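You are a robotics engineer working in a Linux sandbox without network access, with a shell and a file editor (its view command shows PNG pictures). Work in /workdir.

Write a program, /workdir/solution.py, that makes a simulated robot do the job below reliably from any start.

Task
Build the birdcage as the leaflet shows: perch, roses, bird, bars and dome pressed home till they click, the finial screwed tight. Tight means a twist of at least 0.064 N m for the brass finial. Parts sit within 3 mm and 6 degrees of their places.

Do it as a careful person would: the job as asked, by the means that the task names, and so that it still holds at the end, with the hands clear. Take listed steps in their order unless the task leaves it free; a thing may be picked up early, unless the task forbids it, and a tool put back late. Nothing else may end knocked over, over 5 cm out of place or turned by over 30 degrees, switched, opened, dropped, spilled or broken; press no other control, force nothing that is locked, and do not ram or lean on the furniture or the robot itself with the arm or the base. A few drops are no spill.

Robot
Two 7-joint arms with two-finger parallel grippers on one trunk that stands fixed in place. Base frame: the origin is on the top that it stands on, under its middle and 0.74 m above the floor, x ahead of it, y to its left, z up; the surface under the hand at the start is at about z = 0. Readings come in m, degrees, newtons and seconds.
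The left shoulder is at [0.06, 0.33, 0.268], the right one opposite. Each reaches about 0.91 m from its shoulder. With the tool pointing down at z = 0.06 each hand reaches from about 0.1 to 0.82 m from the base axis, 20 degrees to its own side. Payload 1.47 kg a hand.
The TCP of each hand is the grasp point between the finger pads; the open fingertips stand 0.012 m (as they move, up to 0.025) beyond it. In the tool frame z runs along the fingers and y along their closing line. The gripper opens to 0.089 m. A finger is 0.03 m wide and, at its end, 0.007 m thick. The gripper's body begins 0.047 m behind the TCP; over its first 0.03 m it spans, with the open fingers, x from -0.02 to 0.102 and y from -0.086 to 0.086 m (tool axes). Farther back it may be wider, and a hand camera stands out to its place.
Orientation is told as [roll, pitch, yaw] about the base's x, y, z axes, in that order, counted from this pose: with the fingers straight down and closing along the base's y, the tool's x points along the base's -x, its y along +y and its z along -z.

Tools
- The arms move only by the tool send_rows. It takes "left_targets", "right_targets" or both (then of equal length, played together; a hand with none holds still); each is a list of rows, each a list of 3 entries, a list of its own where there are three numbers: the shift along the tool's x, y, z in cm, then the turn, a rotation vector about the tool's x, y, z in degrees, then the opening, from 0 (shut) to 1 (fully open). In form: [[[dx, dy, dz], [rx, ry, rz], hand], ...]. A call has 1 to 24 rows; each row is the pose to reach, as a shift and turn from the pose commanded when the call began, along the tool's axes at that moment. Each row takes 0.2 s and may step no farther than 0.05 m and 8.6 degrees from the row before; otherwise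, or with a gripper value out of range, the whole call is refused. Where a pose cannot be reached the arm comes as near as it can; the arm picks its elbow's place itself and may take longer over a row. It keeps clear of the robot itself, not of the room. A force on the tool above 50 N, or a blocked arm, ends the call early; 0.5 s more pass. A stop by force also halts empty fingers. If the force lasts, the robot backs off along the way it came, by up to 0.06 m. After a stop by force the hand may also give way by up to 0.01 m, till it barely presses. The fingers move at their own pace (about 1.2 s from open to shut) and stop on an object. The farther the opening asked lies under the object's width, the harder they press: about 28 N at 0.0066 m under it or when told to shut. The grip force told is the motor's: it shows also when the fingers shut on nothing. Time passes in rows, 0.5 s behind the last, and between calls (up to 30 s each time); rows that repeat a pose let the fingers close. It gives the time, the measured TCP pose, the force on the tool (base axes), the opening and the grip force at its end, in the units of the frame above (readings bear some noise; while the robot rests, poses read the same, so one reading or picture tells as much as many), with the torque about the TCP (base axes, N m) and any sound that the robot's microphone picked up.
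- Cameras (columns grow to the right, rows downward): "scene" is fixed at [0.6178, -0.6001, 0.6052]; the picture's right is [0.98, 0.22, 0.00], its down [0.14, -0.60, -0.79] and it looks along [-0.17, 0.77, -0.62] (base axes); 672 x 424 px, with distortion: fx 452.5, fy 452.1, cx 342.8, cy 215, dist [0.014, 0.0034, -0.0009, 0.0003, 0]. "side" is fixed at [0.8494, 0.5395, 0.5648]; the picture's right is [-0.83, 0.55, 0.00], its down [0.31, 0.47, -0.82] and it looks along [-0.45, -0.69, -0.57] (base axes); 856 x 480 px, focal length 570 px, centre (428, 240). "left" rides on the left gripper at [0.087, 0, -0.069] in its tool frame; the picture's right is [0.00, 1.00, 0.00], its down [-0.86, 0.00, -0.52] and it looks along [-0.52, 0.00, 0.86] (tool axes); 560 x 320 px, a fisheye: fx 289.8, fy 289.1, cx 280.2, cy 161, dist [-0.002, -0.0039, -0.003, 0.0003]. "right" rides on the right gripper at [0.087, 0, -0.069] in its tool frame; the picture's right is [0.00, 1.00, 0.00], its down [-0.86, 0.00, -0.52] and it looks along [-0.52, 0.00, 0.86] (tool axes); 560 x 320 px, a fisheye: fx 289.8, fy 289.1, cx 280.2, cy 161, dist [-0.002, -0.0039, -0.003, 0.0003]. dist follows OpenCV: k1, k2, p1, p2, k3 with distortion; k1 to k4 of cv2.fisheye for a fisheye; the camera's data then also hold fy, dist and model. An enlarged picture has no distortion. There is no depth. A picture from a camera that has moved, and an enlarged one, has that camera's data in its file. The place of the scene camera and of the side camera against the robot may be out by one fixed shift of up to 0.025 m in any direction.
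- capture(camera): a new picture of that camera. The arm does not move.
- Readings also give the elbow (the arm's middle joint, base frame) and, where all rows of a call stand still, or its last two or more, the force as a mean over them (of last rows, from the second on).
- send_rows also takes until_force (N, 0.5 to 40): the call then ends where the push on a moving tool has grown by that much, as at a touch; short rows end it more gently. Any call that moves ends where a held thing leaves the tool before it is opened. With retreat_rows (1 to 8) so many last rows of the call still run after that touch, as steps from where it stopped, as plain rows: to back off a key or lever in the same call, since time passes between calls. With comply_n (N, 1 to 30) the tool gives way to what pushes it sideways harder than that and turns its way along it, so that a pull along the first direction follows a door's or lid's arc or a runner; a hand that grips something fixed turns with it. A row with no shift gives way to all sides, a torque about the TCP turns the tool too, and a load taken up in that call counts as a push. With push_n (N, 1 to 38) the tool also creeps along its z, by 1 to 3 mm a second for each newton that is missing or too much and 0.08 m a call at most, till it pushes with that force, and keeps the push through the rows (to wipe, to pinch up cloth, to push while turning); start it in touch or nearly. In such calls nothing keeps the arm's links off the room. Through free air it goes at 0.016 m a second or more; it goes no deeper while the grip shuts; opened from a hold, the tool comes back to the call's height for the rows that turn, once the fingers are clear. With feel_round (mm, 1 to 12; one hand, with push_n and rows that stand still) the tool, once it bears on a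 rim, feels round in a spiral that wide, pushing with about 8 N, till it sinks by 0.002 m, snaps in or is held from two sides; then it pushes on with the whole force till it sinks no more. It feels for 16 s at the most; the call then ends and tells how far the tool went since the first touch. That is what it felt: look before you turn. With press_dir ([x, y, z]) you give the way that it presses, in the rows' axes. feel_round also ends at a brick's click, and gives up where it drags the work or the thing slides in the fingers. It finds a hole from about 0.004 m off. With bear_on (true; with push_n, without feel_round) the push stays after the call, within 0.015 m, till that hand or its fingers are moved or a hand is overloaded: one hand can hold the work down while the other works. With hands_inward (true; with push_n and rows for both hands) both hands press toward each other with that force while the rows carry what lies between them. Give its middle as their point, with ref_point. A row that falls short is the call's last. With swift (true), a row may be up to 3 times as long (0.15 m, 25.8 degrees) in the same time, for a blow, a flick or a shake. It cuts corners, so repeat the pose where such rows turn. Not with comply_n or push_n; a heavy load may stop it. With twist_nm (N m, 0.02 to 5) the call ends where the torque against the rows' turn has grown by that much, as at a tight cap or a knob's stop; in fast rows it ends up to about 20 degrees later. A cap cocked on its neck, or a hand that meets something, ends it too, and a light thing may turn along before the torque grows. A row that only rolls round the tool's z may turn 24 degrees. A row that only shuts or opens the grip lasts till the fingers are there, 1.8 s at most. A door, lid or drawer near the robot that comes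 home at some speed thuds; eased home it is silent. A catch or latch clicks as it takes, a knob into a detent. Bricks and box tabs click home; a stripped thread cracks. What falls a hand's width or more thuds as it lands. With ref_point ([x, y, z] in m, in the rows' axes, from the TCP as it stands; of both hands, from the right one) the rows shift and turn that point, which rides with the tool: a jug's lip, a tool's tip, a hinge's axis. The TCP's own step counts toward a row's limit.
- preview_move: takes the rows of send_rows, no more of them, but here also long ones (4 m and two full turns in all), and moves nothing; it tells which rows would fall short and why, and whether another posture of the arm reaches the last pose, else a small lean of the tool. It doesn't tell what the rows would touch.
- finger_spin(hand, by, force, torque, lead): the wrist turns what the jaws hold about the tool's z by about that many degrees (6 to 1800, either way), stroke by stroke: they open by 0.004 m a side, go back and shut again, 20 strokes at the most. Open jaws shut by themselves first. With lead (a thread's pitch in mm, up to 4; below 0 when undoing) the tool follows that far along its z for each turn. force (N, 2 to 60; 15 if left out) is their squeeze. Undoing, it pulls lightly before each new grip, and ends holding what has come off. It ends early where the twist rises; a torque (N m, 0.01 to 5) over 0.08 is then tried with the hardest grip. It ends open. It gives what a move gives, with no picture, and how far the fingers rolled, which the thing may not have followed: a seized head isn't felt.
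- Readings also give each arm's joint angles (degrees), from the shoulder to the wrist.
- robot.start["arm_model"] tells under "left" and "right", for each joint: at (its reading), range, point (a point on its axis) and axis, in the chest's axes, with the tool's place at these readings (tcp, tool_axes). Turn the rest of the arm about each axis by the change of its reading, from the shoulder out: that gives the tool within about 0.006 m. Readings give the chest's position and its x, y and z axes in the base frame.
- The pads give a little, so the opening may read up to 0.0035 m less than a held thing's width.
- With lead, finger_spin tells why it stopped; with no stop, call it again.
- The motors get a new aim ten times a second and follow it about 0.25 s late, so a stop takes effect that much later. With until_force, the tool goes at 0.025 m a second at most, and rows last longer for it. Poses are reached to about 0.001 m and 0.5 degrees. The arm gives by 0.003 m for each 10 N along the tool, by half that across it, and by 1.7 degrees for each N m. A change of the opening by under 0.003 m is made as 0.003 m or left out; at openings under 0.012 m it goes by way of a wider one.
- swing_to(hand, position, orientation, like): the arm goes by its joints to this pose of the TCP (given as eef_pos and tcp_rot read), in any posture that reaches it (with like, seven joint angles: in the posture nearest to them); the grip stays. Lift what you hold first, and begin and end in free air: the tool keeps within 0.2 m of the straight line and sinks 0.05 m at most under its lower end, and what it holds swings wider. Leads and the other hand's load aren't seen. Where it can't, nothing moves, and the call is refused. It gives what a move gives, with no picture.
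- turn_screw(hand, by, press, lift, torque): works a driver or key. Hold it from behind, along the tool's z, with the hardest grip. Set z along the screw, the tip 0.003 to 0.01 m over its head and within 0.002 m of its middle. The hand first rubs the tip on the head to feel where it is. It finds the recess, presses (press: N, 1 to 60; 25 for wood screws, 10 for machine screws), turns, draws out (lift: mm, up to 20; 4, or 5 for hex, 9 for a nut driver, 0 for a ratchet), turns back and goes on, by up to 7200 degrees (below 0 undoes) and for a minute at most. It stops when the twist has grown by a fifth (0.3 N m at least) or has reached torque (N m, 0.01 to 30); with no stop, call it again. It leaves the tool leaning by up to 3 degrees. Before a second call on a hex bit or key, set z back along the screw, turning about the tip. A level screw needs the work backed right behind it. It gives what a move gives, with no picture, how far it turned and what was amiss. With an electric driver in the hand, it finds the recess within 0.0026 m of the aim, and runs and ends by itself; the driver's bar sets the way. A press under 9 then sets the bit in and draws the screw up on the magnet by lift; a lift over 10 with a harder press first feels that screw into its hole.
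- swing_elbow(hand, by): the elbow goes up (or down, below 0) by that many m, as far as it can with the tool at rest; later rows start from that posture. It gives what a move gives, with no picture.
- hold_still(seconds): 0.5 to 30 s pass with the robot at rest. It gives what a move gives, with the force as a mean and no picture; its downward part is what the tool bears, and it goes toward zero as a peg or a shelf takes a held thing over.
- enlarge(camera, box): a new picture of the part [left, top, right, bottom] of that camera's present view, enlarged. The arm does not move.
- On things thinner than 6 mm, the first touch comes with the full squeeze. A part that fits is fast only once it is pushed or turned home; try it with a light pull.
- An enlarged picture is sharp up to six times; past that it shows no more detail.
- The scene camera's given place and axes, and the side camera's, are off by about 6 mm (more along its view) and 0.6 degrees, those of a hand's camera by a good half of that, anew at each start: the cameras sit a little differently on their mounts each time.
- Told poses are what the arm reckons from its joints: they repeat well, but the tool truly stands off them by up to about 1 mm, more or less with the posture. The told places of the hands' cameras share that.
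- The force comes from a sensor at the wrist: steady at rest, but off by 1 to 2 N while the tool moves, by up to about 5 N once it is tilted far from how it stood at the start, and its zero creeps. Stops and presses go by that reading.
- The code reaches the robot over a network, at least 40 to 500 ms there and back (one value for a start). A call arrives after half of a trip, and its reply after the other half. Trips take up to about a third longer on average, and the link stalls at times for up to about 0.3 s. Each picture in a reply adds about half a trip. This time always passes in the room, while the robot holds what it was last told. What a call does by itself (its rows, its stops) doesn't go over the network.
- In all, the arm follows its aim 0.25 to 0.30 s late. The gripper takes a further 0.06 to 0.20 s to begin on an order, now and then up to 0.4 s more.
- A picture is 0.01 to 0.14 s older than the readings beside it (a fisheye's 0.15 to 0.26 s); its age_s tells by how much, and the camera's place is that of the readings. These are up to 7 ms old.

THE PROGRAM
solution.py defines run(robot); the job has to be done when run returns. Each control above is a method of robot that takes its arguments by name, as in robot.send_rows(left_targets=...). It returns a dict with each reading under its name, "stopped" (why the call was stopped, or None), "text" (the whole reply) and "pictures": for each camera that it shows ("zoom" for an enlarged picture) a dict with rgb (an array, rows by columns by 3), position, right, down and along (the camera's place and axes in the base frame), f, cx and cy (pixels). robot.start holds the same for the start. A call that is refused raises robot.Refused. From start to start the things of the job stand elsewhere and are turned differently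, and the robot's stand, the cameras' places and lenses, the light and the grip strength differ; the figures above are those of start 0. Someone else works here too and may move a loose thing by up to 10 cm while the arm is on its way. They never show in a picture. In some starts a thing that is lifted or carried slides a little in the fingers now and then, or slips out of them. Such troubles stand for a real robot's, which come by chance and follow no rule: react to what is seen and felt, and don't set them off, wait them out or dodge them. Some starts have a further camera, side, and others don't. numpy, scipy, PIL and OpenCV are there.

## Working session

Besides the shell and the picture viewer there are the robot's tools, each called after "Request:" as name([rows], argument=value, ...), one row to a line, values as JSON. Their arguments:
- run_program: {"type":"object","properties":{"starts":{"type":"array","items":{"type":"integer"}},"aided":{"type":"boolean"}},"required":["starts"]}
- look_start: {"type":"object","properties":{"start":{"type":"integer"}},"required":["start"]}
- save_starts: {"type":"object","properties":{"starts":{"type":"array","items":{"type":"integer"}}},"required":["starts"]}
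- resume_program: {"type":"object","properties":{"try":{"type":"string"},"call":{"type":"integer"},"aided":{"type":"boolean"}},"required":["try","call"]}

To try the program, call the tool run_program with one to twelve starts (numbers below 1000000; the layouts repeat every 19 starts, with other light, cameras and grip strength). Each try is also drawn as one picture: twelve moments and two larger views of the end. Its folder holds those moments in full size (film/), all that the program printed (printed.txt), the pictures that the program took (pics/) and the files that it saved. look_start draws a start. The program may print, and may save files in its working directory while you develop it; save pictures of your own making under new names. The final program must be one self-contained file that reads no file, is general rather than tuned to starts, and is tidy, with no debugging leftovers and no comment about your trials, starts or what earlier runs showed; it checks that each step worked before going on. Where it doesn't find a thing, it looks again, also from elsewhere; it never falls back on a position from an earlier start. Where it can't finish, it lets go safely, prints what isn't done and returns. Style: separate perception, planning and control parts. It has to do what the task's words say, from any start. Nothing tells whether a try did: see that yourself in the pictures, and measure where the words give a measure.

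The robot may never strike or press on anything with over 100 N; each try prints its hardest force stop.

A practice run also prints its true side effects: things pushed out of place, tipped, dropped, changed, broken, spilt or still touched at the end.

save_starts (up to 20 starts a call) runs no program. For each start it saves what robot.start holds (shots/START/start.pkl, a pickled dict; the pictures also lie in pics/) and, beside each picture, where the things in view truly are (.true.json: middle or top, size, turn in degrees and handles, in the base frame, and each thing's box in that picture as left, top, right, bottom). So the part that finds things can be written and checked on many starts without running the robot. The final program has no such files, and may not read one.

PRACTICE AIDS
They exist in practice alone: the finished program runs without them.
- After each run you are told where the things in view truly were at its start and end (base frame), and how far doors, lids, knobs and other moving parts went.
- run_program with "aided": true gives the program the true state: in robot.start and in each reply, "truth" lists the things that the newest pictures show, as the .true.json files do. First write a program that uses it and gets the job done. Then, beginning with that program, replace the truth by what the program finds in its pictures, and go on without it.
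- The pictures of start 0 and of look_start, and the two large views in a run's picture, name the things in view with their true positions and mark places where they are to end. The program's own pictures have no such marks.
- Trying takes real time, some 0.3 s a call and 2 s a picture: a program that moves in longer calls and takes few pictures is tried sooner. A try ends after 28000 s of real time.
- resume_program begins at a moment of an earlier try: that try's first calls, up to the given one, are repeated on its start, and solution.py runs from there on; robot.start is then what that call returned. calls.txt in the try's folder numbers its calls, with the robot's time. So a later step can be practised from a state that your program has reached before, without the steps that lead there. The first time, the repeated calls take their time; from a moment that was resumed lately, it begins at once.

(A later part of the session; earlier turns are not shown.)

```bash
cd /workdir; cat src/c_vision.py src/d_finding.py
```

```text
# ======================================================================================================
# Perception, part 1: pictures, and fitting the outline of a shape to the edges in them
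# ======================================================================================================

DIRECTIONS = 12       # edge directions told apart when searching
CLEAR_EDGE = 2.0      # change of colour per pixel from which on an edge counts in full
USUAL_BOARD_HUE = np.array([0.28, -0.01])
COLOURS = (           # log(red / green) and log(blue / green), less those of the pink board
    ('pink', 0, 0), ('pink', 0.09, -0.01), ('mint', -0.35, -0.08), ('mint', -0.33, -0.03), ('white', -0.22, -0.05),
    ('white', -0.13, -0.09), ('blue', -0.44, 0.09), ('mauve', -0.07, 0.22), ('mauve', 0.1, 0.14), ('mauve', 0.1, 0.35),
    ('wood', -0.07, -0.28), ('wood', 0.04, -0.38), ('brass', 0, -0.8))


def hues(rgb):
    logs = np.log(cv2.GaussianBlur(rgb.astype(np.float32), (0, 0), 0.8) + 4)
    return logs[..., ::2] - logs[..., 1:2]


def board_hue(rgb, expected):
    """The hue of the pink board in a picture, which stands for the cast of the camera and the light."""
    seen = hues(rgb)[::3, ::3].reshape(-1, 2)
    pinkish = np.all(np.abs(seen - expected - (0.03, -0.02)) < (0.17, 0.14), axis=1)
    return np.median(seen[pinkish], axis=0) if pinkish.mean() > 0.08 else expected


class Picture:
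    """The colours and the edges of one picture, and the lens that took it."""

    def __init__(self, data, cast):
        lab = cv2.cvtColor(data['rgb'].astype(np.float32) / 255, cv2.COLOR_RGB2Lab)
        self.size = np.array(lab.shape[1::-1])
        self.focal = np.array([data['f'], data.get('fy', data['f'])])
        self.centre = np.array([data['cx'], data['cy']])
        self.fisheye = np.array(data['dist']) if data.get('model') == 'fisheye' else None
        self.smooth = cv2.GaussianBlur(lab * np.float32([1, 2, 2]), (0, 0), 0.9)
        red, blue = np.moveaxis(hues(data['rgb']) - np.float32(cast), 2, 0)
        self._colours = np.argmin([(red - colour[1]) ** 2 + (blue - colour[2]) ** 2 for colour in COLOURS], axis=0)
        self._edges = {}

    def coloured(self, name):
        return np.array([colour[0] == name for colour in COLOURS])[self._colours]

    def bent(self, angle):
        return angle * np.polyval(np.r_[self.fisheye[::-1], 1], angle ** 2)

    def project(self, points):
        if self.fisheye is None:
            flat = points[:, :2] / np.maximum(points[:, 2:], MM)
        else:
            across = np.maximum(np.hypot(points[:, 0], points[:, 1]), 1e-9)
            flat = points[:, :2] * (self.bent(np.minimum(np.arctan2(across, points[:, 2]), 1.4)) / across)[:, None]
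        return flat * self.focal + self.centre

    def rays(self, pixels):
        flat = (pixels - self.centre) / self.focal
        if self.fisheye is not None:
            angle = seen = np.maximum(np.linalg.norm(flat, axis=1), 1e-9)
            for _ in range(4):
                angle = angle + seen - self.bent(angle)
            flat = flat * (np.tan(angle) / seen)[:, None]
        return np.column_stack([flat, np.ones(len(flat))])

    def contains(self, pixels, margin=2):
        return np.all((pixels >= margin) & (pixels < self.size - margin - 1), axis=-1)

    def edges(self, cell):
        """For each direction, how clear an edge across it lies in each cell of so many pixels."""
        if cell not in self._edges:
            dx, dy = (cv2.Sobel(self.smooth, -1, *order, scale=1 / 8) for order in ((1, 0), (0, 1)))
            xx, xy, yy = (cv2.blur((a * b).sum(2), (3, 3)) for a, b in ((dx, dx), (dx, dy), (dy, dy)))
            strength = np.sqrt(np.abs(xx + yy)) + 1e-6
            cosine, sine = (xx - yy) / strength ** 2, 2 * xy / strength ** 2
            maps = []
            for angle in np.arange(DIRECTIONS) * 2 * np.pi / DIRECTIONS:
                agrees = np.clip(3 * (cosine * np.float32(np.cos(angle)) + sine * np.float32(np.sin(angle))) - 1.6, 0, 1)
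                clear = agrees * strength ** 2 / (strength ** 2 + CLEAR_EDGE ** 2)
                maps.append(cv2.blur(clear, (cell | 1, cell | 1))[::cell, ::cell])
            self._edges[cell] = np.array(maps)
        return self._edges[cell]


@dataclass
class View:
    """A picture, the pose of its camera, and a mask of what stands in front of the things looked for."""
    picture: Picture
    camera: np.ndarray
    hidden: np.ndarray

    def project(self, points):
        return self.picture.project(carry(inverse(self.camera), np.atleast_2d(points)))

    def pixel_size(self, point):
        return np.linalg.norm(point - self.camera[:3, 3]) / self.picture.focal[0]

    def shows(self, pixels):
        return self.picture.contains(pixels) & (looked_up(self.hidden, pixels) == 0)

    def ray(self, pixel):
        return unit(self.camera[:3, :3] @ self.picture.rays(pixel[None])[0])

    def relative_to(self, frame):
        return replace(self, camera=inverse(frame) @ self.camera)

    def silhouette(self, solids, place):
        mask = np.zeros(self.hidden.shape, np.uint8)
        for solid in solids:
            local = carry(inverse(self.camera) @ place, solid)
            local = local[local[:, 2] > 5 * MM]
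            if len(local) > 2:
                hull = cv2.convexHull(np.clip(self.picture.project(local), -9000, 9000).astype(np.float32))
                cv2.fillConvexPoly(mask, np.round(hull * 16).astype(np.int32), 1, shift=4)
        return mask

    def behind(self, solids, place, margin=1.5 * MM):
        """This view, with these solids added to what hides."""
        width = 2 * int(margin / self.pixel_size(place[:3, 3]) + 1.5) + 1
        return replace(self, hidden=self.hidden | cv2.dilate(self.silhouette(solids, place), np.ones((width, width))))


def looked_up(image, pixels):
    columns, rows = np.moveaxis(np.clip(np.round(pixels).astype(int), 0, np.array(image.shape[1::-1]) - 1), -1, 0)
    return image[rows, columns]


def sampled(image, pixels):
    return cv2.remap(image, pixels.astype(np.float32), None, cv2.INTER_LINEAR, borderMode=cv2.BORDER_REPLICATE)


def along_polygon(points, pixels, spacing):
    """Evenly spaced places on a closed polygon: their points in space, their pixels and their normals."""
    sides = np.roll(pixels, -1, 0) - pixels
    lengths = np.linalg.norm(sides, axis=1) + 1e-9
    ends = np.cumsum(lengths)
    places = np.arange(spacing / 2, ends[-1], spacing)
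    side = np.searchsorted(ends, places)
    share = (1 - (ends[side] - places) / lengths[side])[:, None]
    return (points[side] + share * (np.roll(points, -1, 0) - points)[side], pixels[side] + share * sides[side],
            sides[side, ::-1] * (1, -1) / lengths[side, None])


def border(solids, local, view, spacing):
    """The curve round the silhouette of solids that have this pose in the camera's frame."""
    covered, borders = np.zeros(view.hidden.shape, np.uint8), []
    for solid in solids:
        pixels = np.clip(view.picture.project(carry(local, solid)), -2000, 2000)
        hull = cv2.convexHull(pixels.astype(np.float32), returnPoints=False)[:, 0]
        cv2.fillConvexPoly(covered, np.round(pixels[hull] * 16).astype(np.int32), 1, shift=4)
        borders.append(along_polygon(solid[hull], pixels[hull], spacing))
    return chosen(joined(borders), lambda _, pixels, normals: looked_up(covered, pixels + 2 * normals) == 0)


def outline(shape, place, view):
    """The visible curves of a shape, each as points in its own frame, their pixels and their normals."""
    local = inverse(view.camera) @ place
    spacing = max(2.0, 0.5 * MM / view.pixel_size(carry(place, shape.middle)))
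    curves = []
    for centre, radii in shape.rings:
        if inverse(local)[2, 3] > centre[2]:
            circles = [circle(radius, 0, 48 if radius < 20 * MM else 128) + centre for radius in radii]
            curves.append(joined([along_polygon(points, view.picture.project(carry(local, points)), spacing)
                                  for points in circles]))
    if not (curves and shape.known_by_rings):
        curves.append(border(shape.solids, local, view, spacing))
    return [chosen(curve, lambda points, pixels, _: view.shows(pixels) & (points[:, 2] < shape.outlined_up_to))
            for curve in curves]


def joined(curves):
    return tuple(map(np.vstack, zip(*curves)))


def chosen(curve, test):
    keep = test(*curve)
    return tuple(column[keep] for column in curve)


def best_shift(view, pixels, normals, reach, pixel_size):
    """The shift in the picture, up to reach, that lays most of an outline on edges, and how much it lays."""
    cell = int(np.clip(0.6 * MM / pixel_size, 1, 4))
    maps = view.picture.edges(cell)
    every = max(1, len(pixels) // 200)
    steps = np.arange(-int(reach / pixel_size / cell + 1), int(reach / pixel_size / cell + 1) + 1)
    direction = np.round(np.arctan2(normals[::every, 1], normals[::every, 0]) / np.pi * DIRECTIONS).astype(int)
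    cells = np.round(pixels[::every] / cell).astype(int)
    columns = np.clip(cells[:, 0, None, None] + steps[None, None, :], 0, maps.shape[2] - 1)
    rows = np.clip(cells[:, 1, None, None] + steps[None, :, None], 0, maps.shape[1] - 1)
    scores = maps[direction[:, None, None] % DIRECTIONS, rows, columns].mean(0)
    row, column = np.unravel_index(np.argmax(scores), scores.shape)
    return steps[[column, row]] * cell, scores[row, column]


def nearest_edges(view, pixels, normals, reach):
    """How far along each normal the clearest near edge lies (pixels), and how clear it is (0 to 1)."""
    steps = np.arange(-int(2 * reach) - 3, int(2 * reach) + 4) / 2
    across = pixels[:, None] + steps[:, None] * normals[:, None]
    sideways = (normals[:, ::-1] * (1, -1))[:, None]
    left, middle, right = (sampled(view.picture.smooth, across + side * sideways) for side in (-1.5, 0, 1.5))
    profile = (left + middle + right) / 3
    change = np.linalg.norm(profile[:, 2:] - profile[:, :-2], axis=2)
    askew = np.linalg.norm(left - right, axis=2)[:, 1:-1] / 3
    inner = change[:, 1:-1]
    peaks = (inner >= change[:, :-2]) & (inner > change[:, 2:])
    worth = np.maximum(inner - askew[:, 1:-1], 0) * peaks
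    best = np.argmax(np.sqrt(worth) * np.exp(-0.5 * (steps[2:-2] / reach) ** 2), axis=1)
    index = np.arange(len(best))
    before, peak, after = (change[index, best + step] for step in range(3))
    offset = steps[2:-2][best] + np.clip(0.25 * (after - before) / np.maximum(2 * peak - before - after, 1e-6), -0.5, 0.5)
    worth = worth[index, best]
    return offset, worth ** 2 / (worth ** 2 + CLEAR_EDGE ** 2)


def spread(shift, tilt):
    """How far a pose may be off: shifts in mm and turns in degrees, each one number or one per axis."""
    return np.r_[np.broadcast_to(shift, 3) * MM, np.radians(np.broadcast_to(tilt, 3))]


FIXED = spread(1e-3, 1e-3)


@dataclass
class Fit:
    place: np.ndarray
    score: float                  # the share of the visible outline that lies on edges
    last_score: float             # that share in the last of the views
    camera_error: np.ndarray      # a correction that all the cameras share, in their own axes


def fit(shape, guess, views, leeway, reach=4 * MM, pivot=None, camera_leeway=FIXED):
    """The pose near the guess at which the shape's outline lies best on the edges of all the views."""
    pivot = carry(guess, shape.middle) if pivot is None else pivot
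    scale = np.r_[leeway, camera_leeway]
    free = np.flatnonzero(scale > np.r_[FIXED, FIXED])
    state = np.zeros(12)

    def placed(state):
        values = state * scale
        return twisted(guess, values[:6], pivot), twisted(np.eye(4), values[6:], ORIGIN)

    def misses(state, matches):
        place, error = placed(state)
        return np.concatenate([
            ((view.picture.project(carry(inverse(view.camera @ error) @ place, points)) - pixels) * normals).sum(1) / noise
            for view, points, pixels, normals, _, noise in matches])

    def matched(stage):
        place, error = placed(state)
        for view in views:
            seen, size = replace(view, camera=view.camera @ error), view.pixel_size(pivot)
            curves = outline(shape, place, seen)
            for points, pixels, normals in curves if stage == 'by curve' else [joined(curves)]:
                if len(points) < 10:
                    continue
                if stage in ('as a whole', 'by curve'):
                    shift, _ = best_shift(seen, pixels, normals, reach if stage == 'as a whole' else 2.5 * MM, size)
                    yield view, points, pixels + shift, normals, np.ones(len(points)), max(MM / size, 2)
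                else:
                    width = max(stage / size, 1.5)
                    offsets, clear = nearest_edges(seen, pixels, normals, width)
                    yield view, points, pixels + offsets[:, None] * normals, normals, clear, width / 2

    for stage in ['as a whole', 'by curve' if shape.known_by_rings else 1.5 * MM, MM, 0.7 * MM, 0.5 * MM, 0.35 * MM]:
        matches = list(matched(stage))
        if not matches:
            return Fit(guess, 0.0, 0.0, np.eye(4))
        clear = np.concatenate([match[4] for match in matches])
        for step in range(3):
            miss = misses(state, matches)
            if step == 0:
                slopes = np.column_stack([misses(state + 1e-3 * np.eye(12)[i], matches) - miss for i in free]) / 1e-3
            weights = 0.2 * clear / (1 if step == 0 and isinstance(stage, str) else 1 + miss ** 2) ** 2
            state[free] -= np.linalg.solve(slopes.T @ (slopes * weights[:, None]) + np.eye(len(free)),
                                           slopes.T @ (weights * miss) + state[free])
    on_edges = clear * (np.abs(misses(state, matches)) < 2)
    in_last = on_edges[-len(matches[-1][1]):].mean() if matches[-1][0] is views[-1] else 0.0
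    place, error = placed(state)
    return Fit(place, on_edges.mean(), in_last, error)


# ======================================================================================================
# Perception, part 2: finding the things on the table
# ======================================================================================================

CELL = 2 * MM
TABLE = np.array([[0.18, -0.62], [0.66, 0.62]])      # the corners of the area that is searched
ROSE_MARKS = np.array([8.5 * Z, 3 * Z]) * MM         # a rose's bud and the middle of its petals
ROSE_AREA = 735 * MM ** 2
SEEN, SURE = 0.17, 0.35                              # scores from which on a thing is taken to be there


def area_round(point, radius):
    return np.array([point[:2] - radius, point[:2] + radius])


def cells_of(area):
    return np.stack(np.meshgrid(*(np.arange(low, high, CELL) for low, high in area.T), indexing='ij'), axis=-1)


def ground_map(views, colour, cells, height):
    """For each cell at this height, the share of the views that show this colour there; steep views count most."""
    points = np.insert(cells.reshape(-1, 2), 2, height, axis=1)
< truncated lines 303-384 >
... first as a whole, then by the peg that has to enter."""
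    shape, peg = load.kind.shape, -load.kind.peg / 2 * Z
    first = fit(shape.foot() if load.kind is rose else shape, load.place, views, spread(3, 5), 8 * MM,
                camera_leeway=spread(1, 0.1))
    if load.kind is finial:
        return first
    views = [replace(view, camera=view.camera @ first.camera_error) for view in views]
    return fit(shape.foot(), first.place, views, spread(1, 0.3), 1.5 * MM, carry(first.place, peg), spread(0.3, 0.01))


def rose_marks(view, point):
    """The pixels of the bud and of the petals' middle of a rose near a point, and the petals' area; or None."""
    size, (column, row) = view.pixel_size(point), view.project(point)[0]
    rows, columns = np.indices(view.hidden.shape)
    mauve = view.picture.coloured('mauve') & (view.hidden == 0) & (np.hypot(columns - column, rows - row) < 0.03 / size)
    if not mauve.any():
        return None
    lightness, red, yellow = np.moveaxis(view.picture.smooth, 2, 0)
    purple = cv2.GaussianBlur((red - yellow) / (lightness + 10) * mauve, (0, 0), 3 * MM / size)
    bud = np.unravel_index(np.argmax(purple), purple.shape)
    dense = cv2.GaussianBlur(np.float32(mauve), (0, 0), 1.5 * MM / size) > 0.35
    labels = cv2.connectedComponents(np.uint8(dense))[1]
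    if not labels[bud]:
        return None
    moments = cv2.moments(cv2.convexHull(cv2.findNonZero(np.uint8(labels == labels[bud]))))
    return np.array([bud[::-1], np.array([moments['m10'], moments['m01']]) / max(moments['m00'], 1)]), moments['m00'] * size ** 2


def fit_rose(guesses, views):
    """A rose's ragged outline tells little; it is placed, from the best of these guesses, by its bud and its middle."""
    middle = carry(guesses[0], ROSE.middle)
    sightings = [(view, *marks) for view in views for marks in [rose_marks(view, middle)] if marks]

    def fitted(guess):
        slopes, misses, wholes = [np.diag([0.02, 0.02, 0.3])], [ORIGIN], []
        for view, pixels, area in sightings:
            ratio = area / (ROSE_AREA * (0.45 + 0.58 * abs(view.ray(pixels[1]) @ guess[:3, 2])))
            wholes.append(min(ratio, 1 / ratio))
            for point, pixel, weight in zip(carry(guess, ROSE_MARKS), pixels, (1, min(1.1 * ratio, 1) ** 6)):
                slopes.append(weight * axes(view.ray(pixel), X + Y)[:, :2].T)
                misses.append(slopes[-1] @ (view.camera[:3, 3] - point))
        shift, (squares,) = np.linalg.lstsq(np.vstack(slopes), np.concatenate(misses))[:2]
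        likeness = np.exp(-squares / len(sightings) / (3 * MM) ** 2) * max(wholes) * (1 if guess[2, 2] > 0.99 else 0.85)
        return Thing(rose, shifted(guess, shift), likeness)

    return max(map(fitted, guesses), key=lambda thing: thing.score) if sightings else Thing(rose, guesses[0])


class Scene:
    """What is known of the table: the board, the leaflet, the loose things and what is built so far."""

    def __init__(self):
        self.table_edge = TABLE[1, 0]
        self.board = pose(), np.zeros(2)      # its pose, and half its size
        self.leaflet = 0, 0, 0                # the x of its foot, and its least and greatest y
        self.known = False                    # whether the things are still thought to be where they were seen
        self.loose = []
        self.plinth = None
        self.built = []                       # the fitted things, with their places told in the plinth's frame

    def cage(self):
        if self.plinth is None:
            return []
        return [self.plinth] + [Thing(thing.kind, self.plinth.place @ thing.place) for thing in self.built]

    def things(self, *besides):
        """All the things but these things and those of these kinds."""
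        return [thing for thing in self.cage() + self.loose if thing not in besides and thing.kind not in besides]

    def of_kind(self, kind):
        return [thing for thing in self.loose if thing.kind is kind]

    def beyond_board(self, spots):
        """How far outside the board's edge these places (x, y) lie."""
        place, half = self.board
        return (np.abs((spots - place[:2, 3]) @ place[:2, :2]) - half).max(-1)

    def surface(self, spots):
        return BOARD_HEIGHT * (self.beyond_board(spots) < 0)

    def support(self, spot):
        """The height of what a thing rests on at a place (x, y)."""
        on_plinth = self.plinth and np.linalg.norm(spot - self.plinth.place[:2, 3]) < 0.06
        return PLINTH_TOP if on_plinth else self.surface(spot)

    def rests_at(self, kind, spot):
        return [shifted(place, (*spot, self.support(spot))) for place in attitudes(kind)]

    def unsunk(self, kind, place):
        """This pose, raised if the kind would reach below the surface there."""
        cloud = carry(place, kind.shape.cloud)
        return shifted(place, max(self.surface(cloud.mean(0)[:2]) - cloud[:, 2].min(), 0) * Z)

    def behind_leaflet(self, spots, margin=0.0):
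        """How far behind the leaflet's foot these places (x, y) lie; 0 before it and beside it."""
        foot, low, high = self.leaflet
        return np.maximum(foot - spots[..., 0], 0) * (spots[..., 1] > low - margin) * (spots[..., 1] < high + margin)

    def screened(self, view, point, others):
        """The view, with those of the other things hidden that may stand between the camera and this point."""
        for thing in others:
            towards, own = point - view.camera[:3, 3], thing.middle - view.camera[:3, 3]
            if (np.linalg.norm(np.cross(own, unit(towards))) < thing.kind.shape.radius + 0.07
                    and (thing.kind is rose or thing.cloud[:, 2].max() > point[2] + 2 * MM)):
                view = view.behind(thing.kind.shape.solids, thing.place, 0.5 * MM)
        return view

    def read_fixtures(self, views):
        mint, pink = largest_patch(views, 'mint', TABLE, 0), largest_patch(views, 'pink', TABLE, BOARD_HEIGHT)
        if len(mint):
            self.table_edge = np.percentile(mint[:, 0], 99.5)
        if len(pink):
            centre, size, angle = cv2.minAreaRect(pink.astype(np.float32))
            self.board = pose(turn(Z, angle), (*centre, 0)), np.array(size) / 2 + 7 * MM
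        white = largest_patch(views, 'white', np.array([[TABLE[0, 0], -0.45], [0.32, 0.45]]), 0)
        if len(white):
            foot = np.percentile(white[:, 0], 99)
            self.leaflet = foot + CELL, *np.percentile(white[np.abs(white[:, 0] - foot + 0.01) < 0.006, 1], (0, 100))

    def misleading(self, colour, cells):
        """Where the floor, the leaflet or the board's rim may have this colour."""
        wrong = self.behind_leaflet(cells, 0.05) > 0.012
        if colour in ('wood', 'brass', 'white'):
            wrong |= cells[..., 0] > self.table_edge - 0.012
        if colour == 'white':
            wrong |= (self.behind_leaflet(cells - (0.012, 0)) > 0) | (np.abs(self.beyond_board(cells) + 0.005) < 0.01)
        return wrong

    def candidates(self, kind, views, area, most):
        """Groups of poses: one group for each of the spots where the colours best suit the kind."""
        places, cells = attitudes(kind), cells_of(area)
        height = BOARD_HEIGHT + (17 if kind.colour == 'mint' else 9) * MM
        share = ground_map(views, kind.colour, cells, height) * ~self.misleading(kind.colour, cells)
        suits = np.array([cv2.filter2D(share, -1, footprint(kind.shape, place), borderType=cv2.BORDER_CONSTANT)
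                          for place in places], np.float16)
        best, apart = suits.max(0), int(0.9 * kind.shape.radius / CELL) + 2
        for _ in range(most):
            peak = np.array(np.unravel_index(np.argmax(best), best.shape))
            if best[tuple(peak)] < 0.25:
                return
            low, high = np.maximum(peak - 4, 0), peak + 5
            near = suits[:, low[0]:high[0], low[1]:high[1]]
            group = []
            for index in np.argsort(-near.max((1, 2)))[:48]:
                spot = area[0] + CELL * (low + np.unravel_index(np.argmax(near[index]), near.shape[1:]))
                group.append(shifted(places[index], (*spot, self.surface(spot) if kind is plinth else self.support(spot))))
            yield group
            low = np.maximum(peak - apart, 0)
            best[low[0]:peak[0] + apart, low[1]:peak[1] + apart] = 0

    def best_fit(self, kind, places, views, others):
        """The thing of this kind, fitted from the likeliest of these poses, that the views bear out best."""
        middle = carry(places[0], kind.shape.middle)
        views = [self.screened(view, middle, others) for view in sharpest(views, carry(places[0], kind.shape.cloud))]
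        views.sort(key=lambda view: view.pixel_size(middle) * (1 if view.shows(view.project(middle))[0] else 3))
        views = views[:3]
        if not views:
            return Thing(kind, places[0])
        if kind is rose:
            return fit_rose(self.rests_at(rose, middle[:2]), views)
        if len(places) > 3:
            places = sorted(places, key=lambda place: -sum(edge_share(kind.shape, place, view, 8 * MM)
                                                           for view in views[:2]))
            places = places[:3] + [place for place in places[3:] if place[2, 2] > 0.99][:1]

        def fitted(place, reach):
            result = fit(kind.shape, place, views, leeway_of(kind, place), reach)
            return Thing(kind, result.place, result.score)

        best = max((fitted(place, 8 * MM) for place in places), key=lambda thing: thing.score)
        best = max(best, fitted(best.place, 2 * MM), key=lambda thing: thing.score)
        return Thing(kind, self.unsunk(kind, best.place), best.score * colour_share(kind, best.place, views))

    def find(self, kind, views, area, wanted, others, guesses=(), enough=SURE):
        """Up to so many things of this kind that the views show in the area, besides the other things."""
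        found = distinct([self.best_fit(kind, [guess], views, others) for guess in guesses])
        sure = [thing for thing in found if thing.score > enough]
        if len(sure) < wanted:
            free = views
            for thing in others + sure:
                if thing.kind.colour == kind.colour:
                    free = [view.behind(thing.kind.shape.solids, thing.place) for view in free]
            groups = self.candidates(kind, free, area, wanted - len(sure) + 2)
            found = distinct(found + [self.best_fit(kind, group, views, others + sure) for group in groups])
        return found[:wanted]

    def read_things(self, views, missing):
        """Finds the stands and the loose parts anew; missing tells how many of each kind are to be found."""
        stands = self.find(stand, views, TABLE, stand.count, self.cage())
        seats = [pose(position=thing.place[:3, 3]) for thing in stands]
        self.loose = []
        for kind in (ring, dome, bird, rose, finial, perch, bar):
            if missing[kind]:
                self.loose += self.find(kind, views, TABLE, missing[kind], self.things(),
                                        seats if kind in (perch, bar) else ())
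        lying = [thing.cloud for thing in self.of_kind(perch) + self.of_kind(finial) if abs(thing.place[2, 2]) < 0.9]
        self.loose += [thing for thing in stands
                       if all(np.linalg.norm(cloud.mean(0) - thing.middle) > np.linalg.norm(cloud.std(0)) for cloud in lying)]

    def cage_turned(self, place, views, step):
        """The plinth's pose, turned about its axis to where the free holes and the coloured parts show best."""
        seats = [thing.place[:3, 3] / MM for thing in self.built]
        free = [hole for hole in PLINTH_HOLES if not any(np.allclose(hole[0], seat) for seat in seats)]
        holes = [Shape(PLINTH_BODY, [hole], True) for hole in free]

        def likeness(turned):
            return (sum(edge_share(hole, turned, view, 1.5 * MM) for hole in holes for view in views) / len(views)
                    + sum(3 * colour_share(thing.kind, turned @ thing.place, views)
                          for thing in self.built if thing.kind in (rose, bird)))

        return max((place @ pose(turn(Z, angle)) for angle in range(0, 360, step)), key=likeness)

    def read_plinth(self, views):
        """Finds the plinth by its rim and its turn by what is on it, and tells whether it is there."""
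        found = self.best_fit(plinth, [self.plinth.place], views, self.cage()[1:]) if self.plinth else None
        if found is None or found.score < SURE:
            found = next(iter(self.find(plinth, views, TABLE, 1, [])), None)
        if found is None or found.score < 0.25:
            return False
        view = min(sharpest(views, found.cloud), key=lambda view: view.pixel_size(found.middle))
        start = pose(axes(Z, (self.plinth or found).place[:3, 0]), (*found.place[:2, 3], PLINTH_TOP))
        place = fit(PLINTH, start, [view], spread((5, 5, 0.01), 0.01), 8 * MM).place
        self.plinth = Thing(plinth, self.cage_turned(place, [view], 3), found.score)
        return True

    def find_again(self, thing, view):
        """Looks for a loose thing round its place in a close view, and tells whether it is there."""
        found = self.find(thing.kind, [view], area_round(thing.middle, 0.03), 1, self.things(thing), [thing.place], 0.6)
        if found:
            thing.place, thing.score = found[0].place, found[0].score
        return bool(found)

    def refit(self, thing, views):
        """Sets a loose thing's place by close views, and tells whether the last of them bears that out."""
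        views = [self.screened(view, thing.middle, self.things(thing)) for view in views]
        if thing.kind is rose:
            found = fit_rose(self.rests_at(rose, thing.middle[:2]), views[-3:])
            there = found.score > SURE and rose_marks(views[-1], thing.middle) is not None
            thing.place = found.place if there else thing.place
            return there
        result = fit(thing.kind.shape, thing.place, views[-3:], leeway_of(thing.kind, thing.place), 4 * MM)
        if result.last_score > 0.3:
            thing.place = self.unsunk(thing.kind, result.place)
        return result.last_score > 0.3

    def refit_cage(self, views, host):
        """Sets the plinth's place by close views of a host, and tells whether they bear that out."""
        place = self.plinth.place
        top = carry(place, host.cloud)[:, 2].max()
        for thing in self.things():
            if np.linalg.norm(thing.middle - self.plinth.middle) < 0.2 and thing.cloud[:, 2].max() > top + 3 * MM:
                views = [view.behind(thing.kind.shape.solids, thing.place) for view in views]
        result = fit(host, place, views, spread((4, 4, 1), (0.2, 0.2, 4)), 8 * MM)
        note('sight', result.score, twist_to(place, result.place) / spread(1, 1), views=views, shape=host, place=result.place)
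        if result.score > 0.5:
            self.plinth.place = result.place
        return result.score > 0.5
```

```bash
cd /workdir; sed -n 1,115p src/d_finding.py
```

```text
# ======================================================================================================
# Perception, part 2: finding the things on the table
# ======================================================================================================

CELL = 2 * MM
TABLE = np.array([[0.18, -0.62], [0.66, 0.62]])      # the corners of the area that is searched
ROSE_MARKS = np.array([8.5 * Z, 3 * Z]) * MM         # a rose's bud and the middle of its petals
ROSE_AREA = 735 * MM ** 2
SEEN, SURE = 0.17, 0.35                              # scores from which on a thing is taken to be there


def area_round(point, radius):
    return np.array([point[:2] - radius, point[:2] + radius])


def cells_of(area):
    return np.stack(np.meshgrid(*(np.arange(low, high, CELL) for low, high in area.T), indexing='ij'), axis=-1)


def ground_map(views, colour, cells, height):
    """For each cell at this height, the share of the views that show this colour there; steep views count most."""
    points = np.insert(cells.reshape(-1, 2), 2, height, axis=1)
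    coloured, seen = 0, 1e-9
    for view in views:
        pixels, rays = view.project(points), view.camera[:3, 3] - points
        weight = view.shows(pixels) * (rays[:, 2] ** 2 / (rays ** 2).sum(1)) ** 4
        coloured, seen = coloured + weight * looked_up(view.picture.coloured(colour), pixels), seen + weight
    return (coloured / seen).reshape(cells.shape[:2]).astype(np.float32)


def largest_patch(views, colour, area, height):
    """The places in the largest patch of this colour, with its gaps closed and its thin parts left out."""
    cells = cells_of(area)
    mask = (ground_map(views, colour, cells, height) > 0.5).astype(np.uint8)
    for operation in (cv2.MORPH_CLOSE, cv2.MORPH_OPEN):
        mask = cv2.morphologyEx(mask, operation, np.ones((7, 7)))
    count, labels, sizes, _ = cv2.connectedComponentsWithStats(mask)
    return cells[labels == (1 + np.argmax(sizes[1:, cv2.CC_STAT_AREA]) if count > 1 else -1)]


def resting(kind, up, lift):
    """A pose in which the kind rests on a surface at height 0, with its middle over the origin."""
    rotation = axes(up, X + Z / 100).T
    middle, lowest = rotation @ kind.shape.middle, (kind.shape.cloud @ rotation[2]).min()
    return pose(rotation, (-middle[0], -middle[1], lift * MM - lowest))


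@functools.lru_cache(maxsize=None)
def attitudes(kind):
    return [pose(turn(Z, angle)) @ resting(kind, up, lift) for up, lift in kind.rests
            for angle in np.arange(0, (kind.period or 1) if abs(up[2]) == 1 else 360, 7.5)]


def footprint(shape, place):
    """A filter for ground maps that gives 1 where the shape's plan is filled and all round it is empty."""
    half = int(shape.radius / CELL) + 5
    plan = np.zeros((2 * half + 1, 2 * half + 1), np.uint8)
    for solid in shape.solids:
        hull = cv2.convexHull((carry(place, solid)[:, 1::-1] / CELL + half).astype(np.float32))
        cv2.fillConvexPoly(plan, np.round(hull * 16).astype(np.int32), 1, shift=4)
    margin = cv2.dilate(plan, np.ones((7, 7))) - cv2.dilate(plan, np.ones((3, 3)))
    return (plan / plan.sum() - 0.6 * margin / margin.sum()).astype(np.float32)


def colour_share(kind, place, views):
    """How much of what the views show of the kind's silhouette has the kind's colour."""
    masks = [view.silhouette(kind.shape.solids, place) > view.hidden for view in views]
    return (sum(view.picture.coloured(kind.colour)[mask].sum() for view, mask in zip(views, masks))
            / max(sum(mask.sum() for mask in masks), 1))


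def edge_share(shape, place, view, reach):
    _, pixels, normals = joined(outline(shape, place, view))
    size = view.pixel_size(carry(place, shape.middle))
    return best_shift(view, pixels, normals, reach, size)[1] if len(pixels) >= 10 else 0.0


def leeway_of(kind, place):
    """How far a resting thing may be off a guess; one that stands upright hardly leans."""
    height, tilt = (0.3, 0.2) if kind in (plinth, stand) else (1, 0.5 if place[2, 2] > 0.999 else 5)
    return spread((5, 5, height), (tilt, tilt, 6))


def sharpest(views, points):
    """For each place of a camera, the view that shows these points best."""
    best = {}
    for view in sorted(views, key=lambda view: -view.pixel_size(points[0])):
        share, place = view.picture.contains(view.project(points)).mean(), tuple(np.round(view.camera[:3, 3], 2))
        if share > (0.9 if place in best else 0.4):
            best[place] = view
    return list(best.values())


def distinct(things):
    """The things that fit well enough, best first, and each only once."""
    kept = []
    for thing in sorted(things, key=lambda thing: -thing.score):
        if thing.score > SEEN and all(np.linalg.norm(thing.middle - other.middle) > 0.015 for other in kept):
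            kept.append(thing)
    return kept


def fit_held(load, views):
    """Fits a thing in the fingers to views from all round it: first as a whole, then by the peg that has to enter."""
    shape, peg = load.kind.shape, -load.kind.peg / 2 * Z
    first = fit(shape.foot() if load.kind is rose else shape, load.place, views, spread(3, 5), 8 * MM,
                camera_leeway=spread(1, 0.1))
    if load.kind is finial:
        return first
    views = [replace(view, camera=view.camera @ first.camera_error) for view in views]
    return fit(shape.foot(), first.place, views, spread(1, 0.3), 1.5 * MM, carry(first.place, peg), spread(0.3, 0.01))
```

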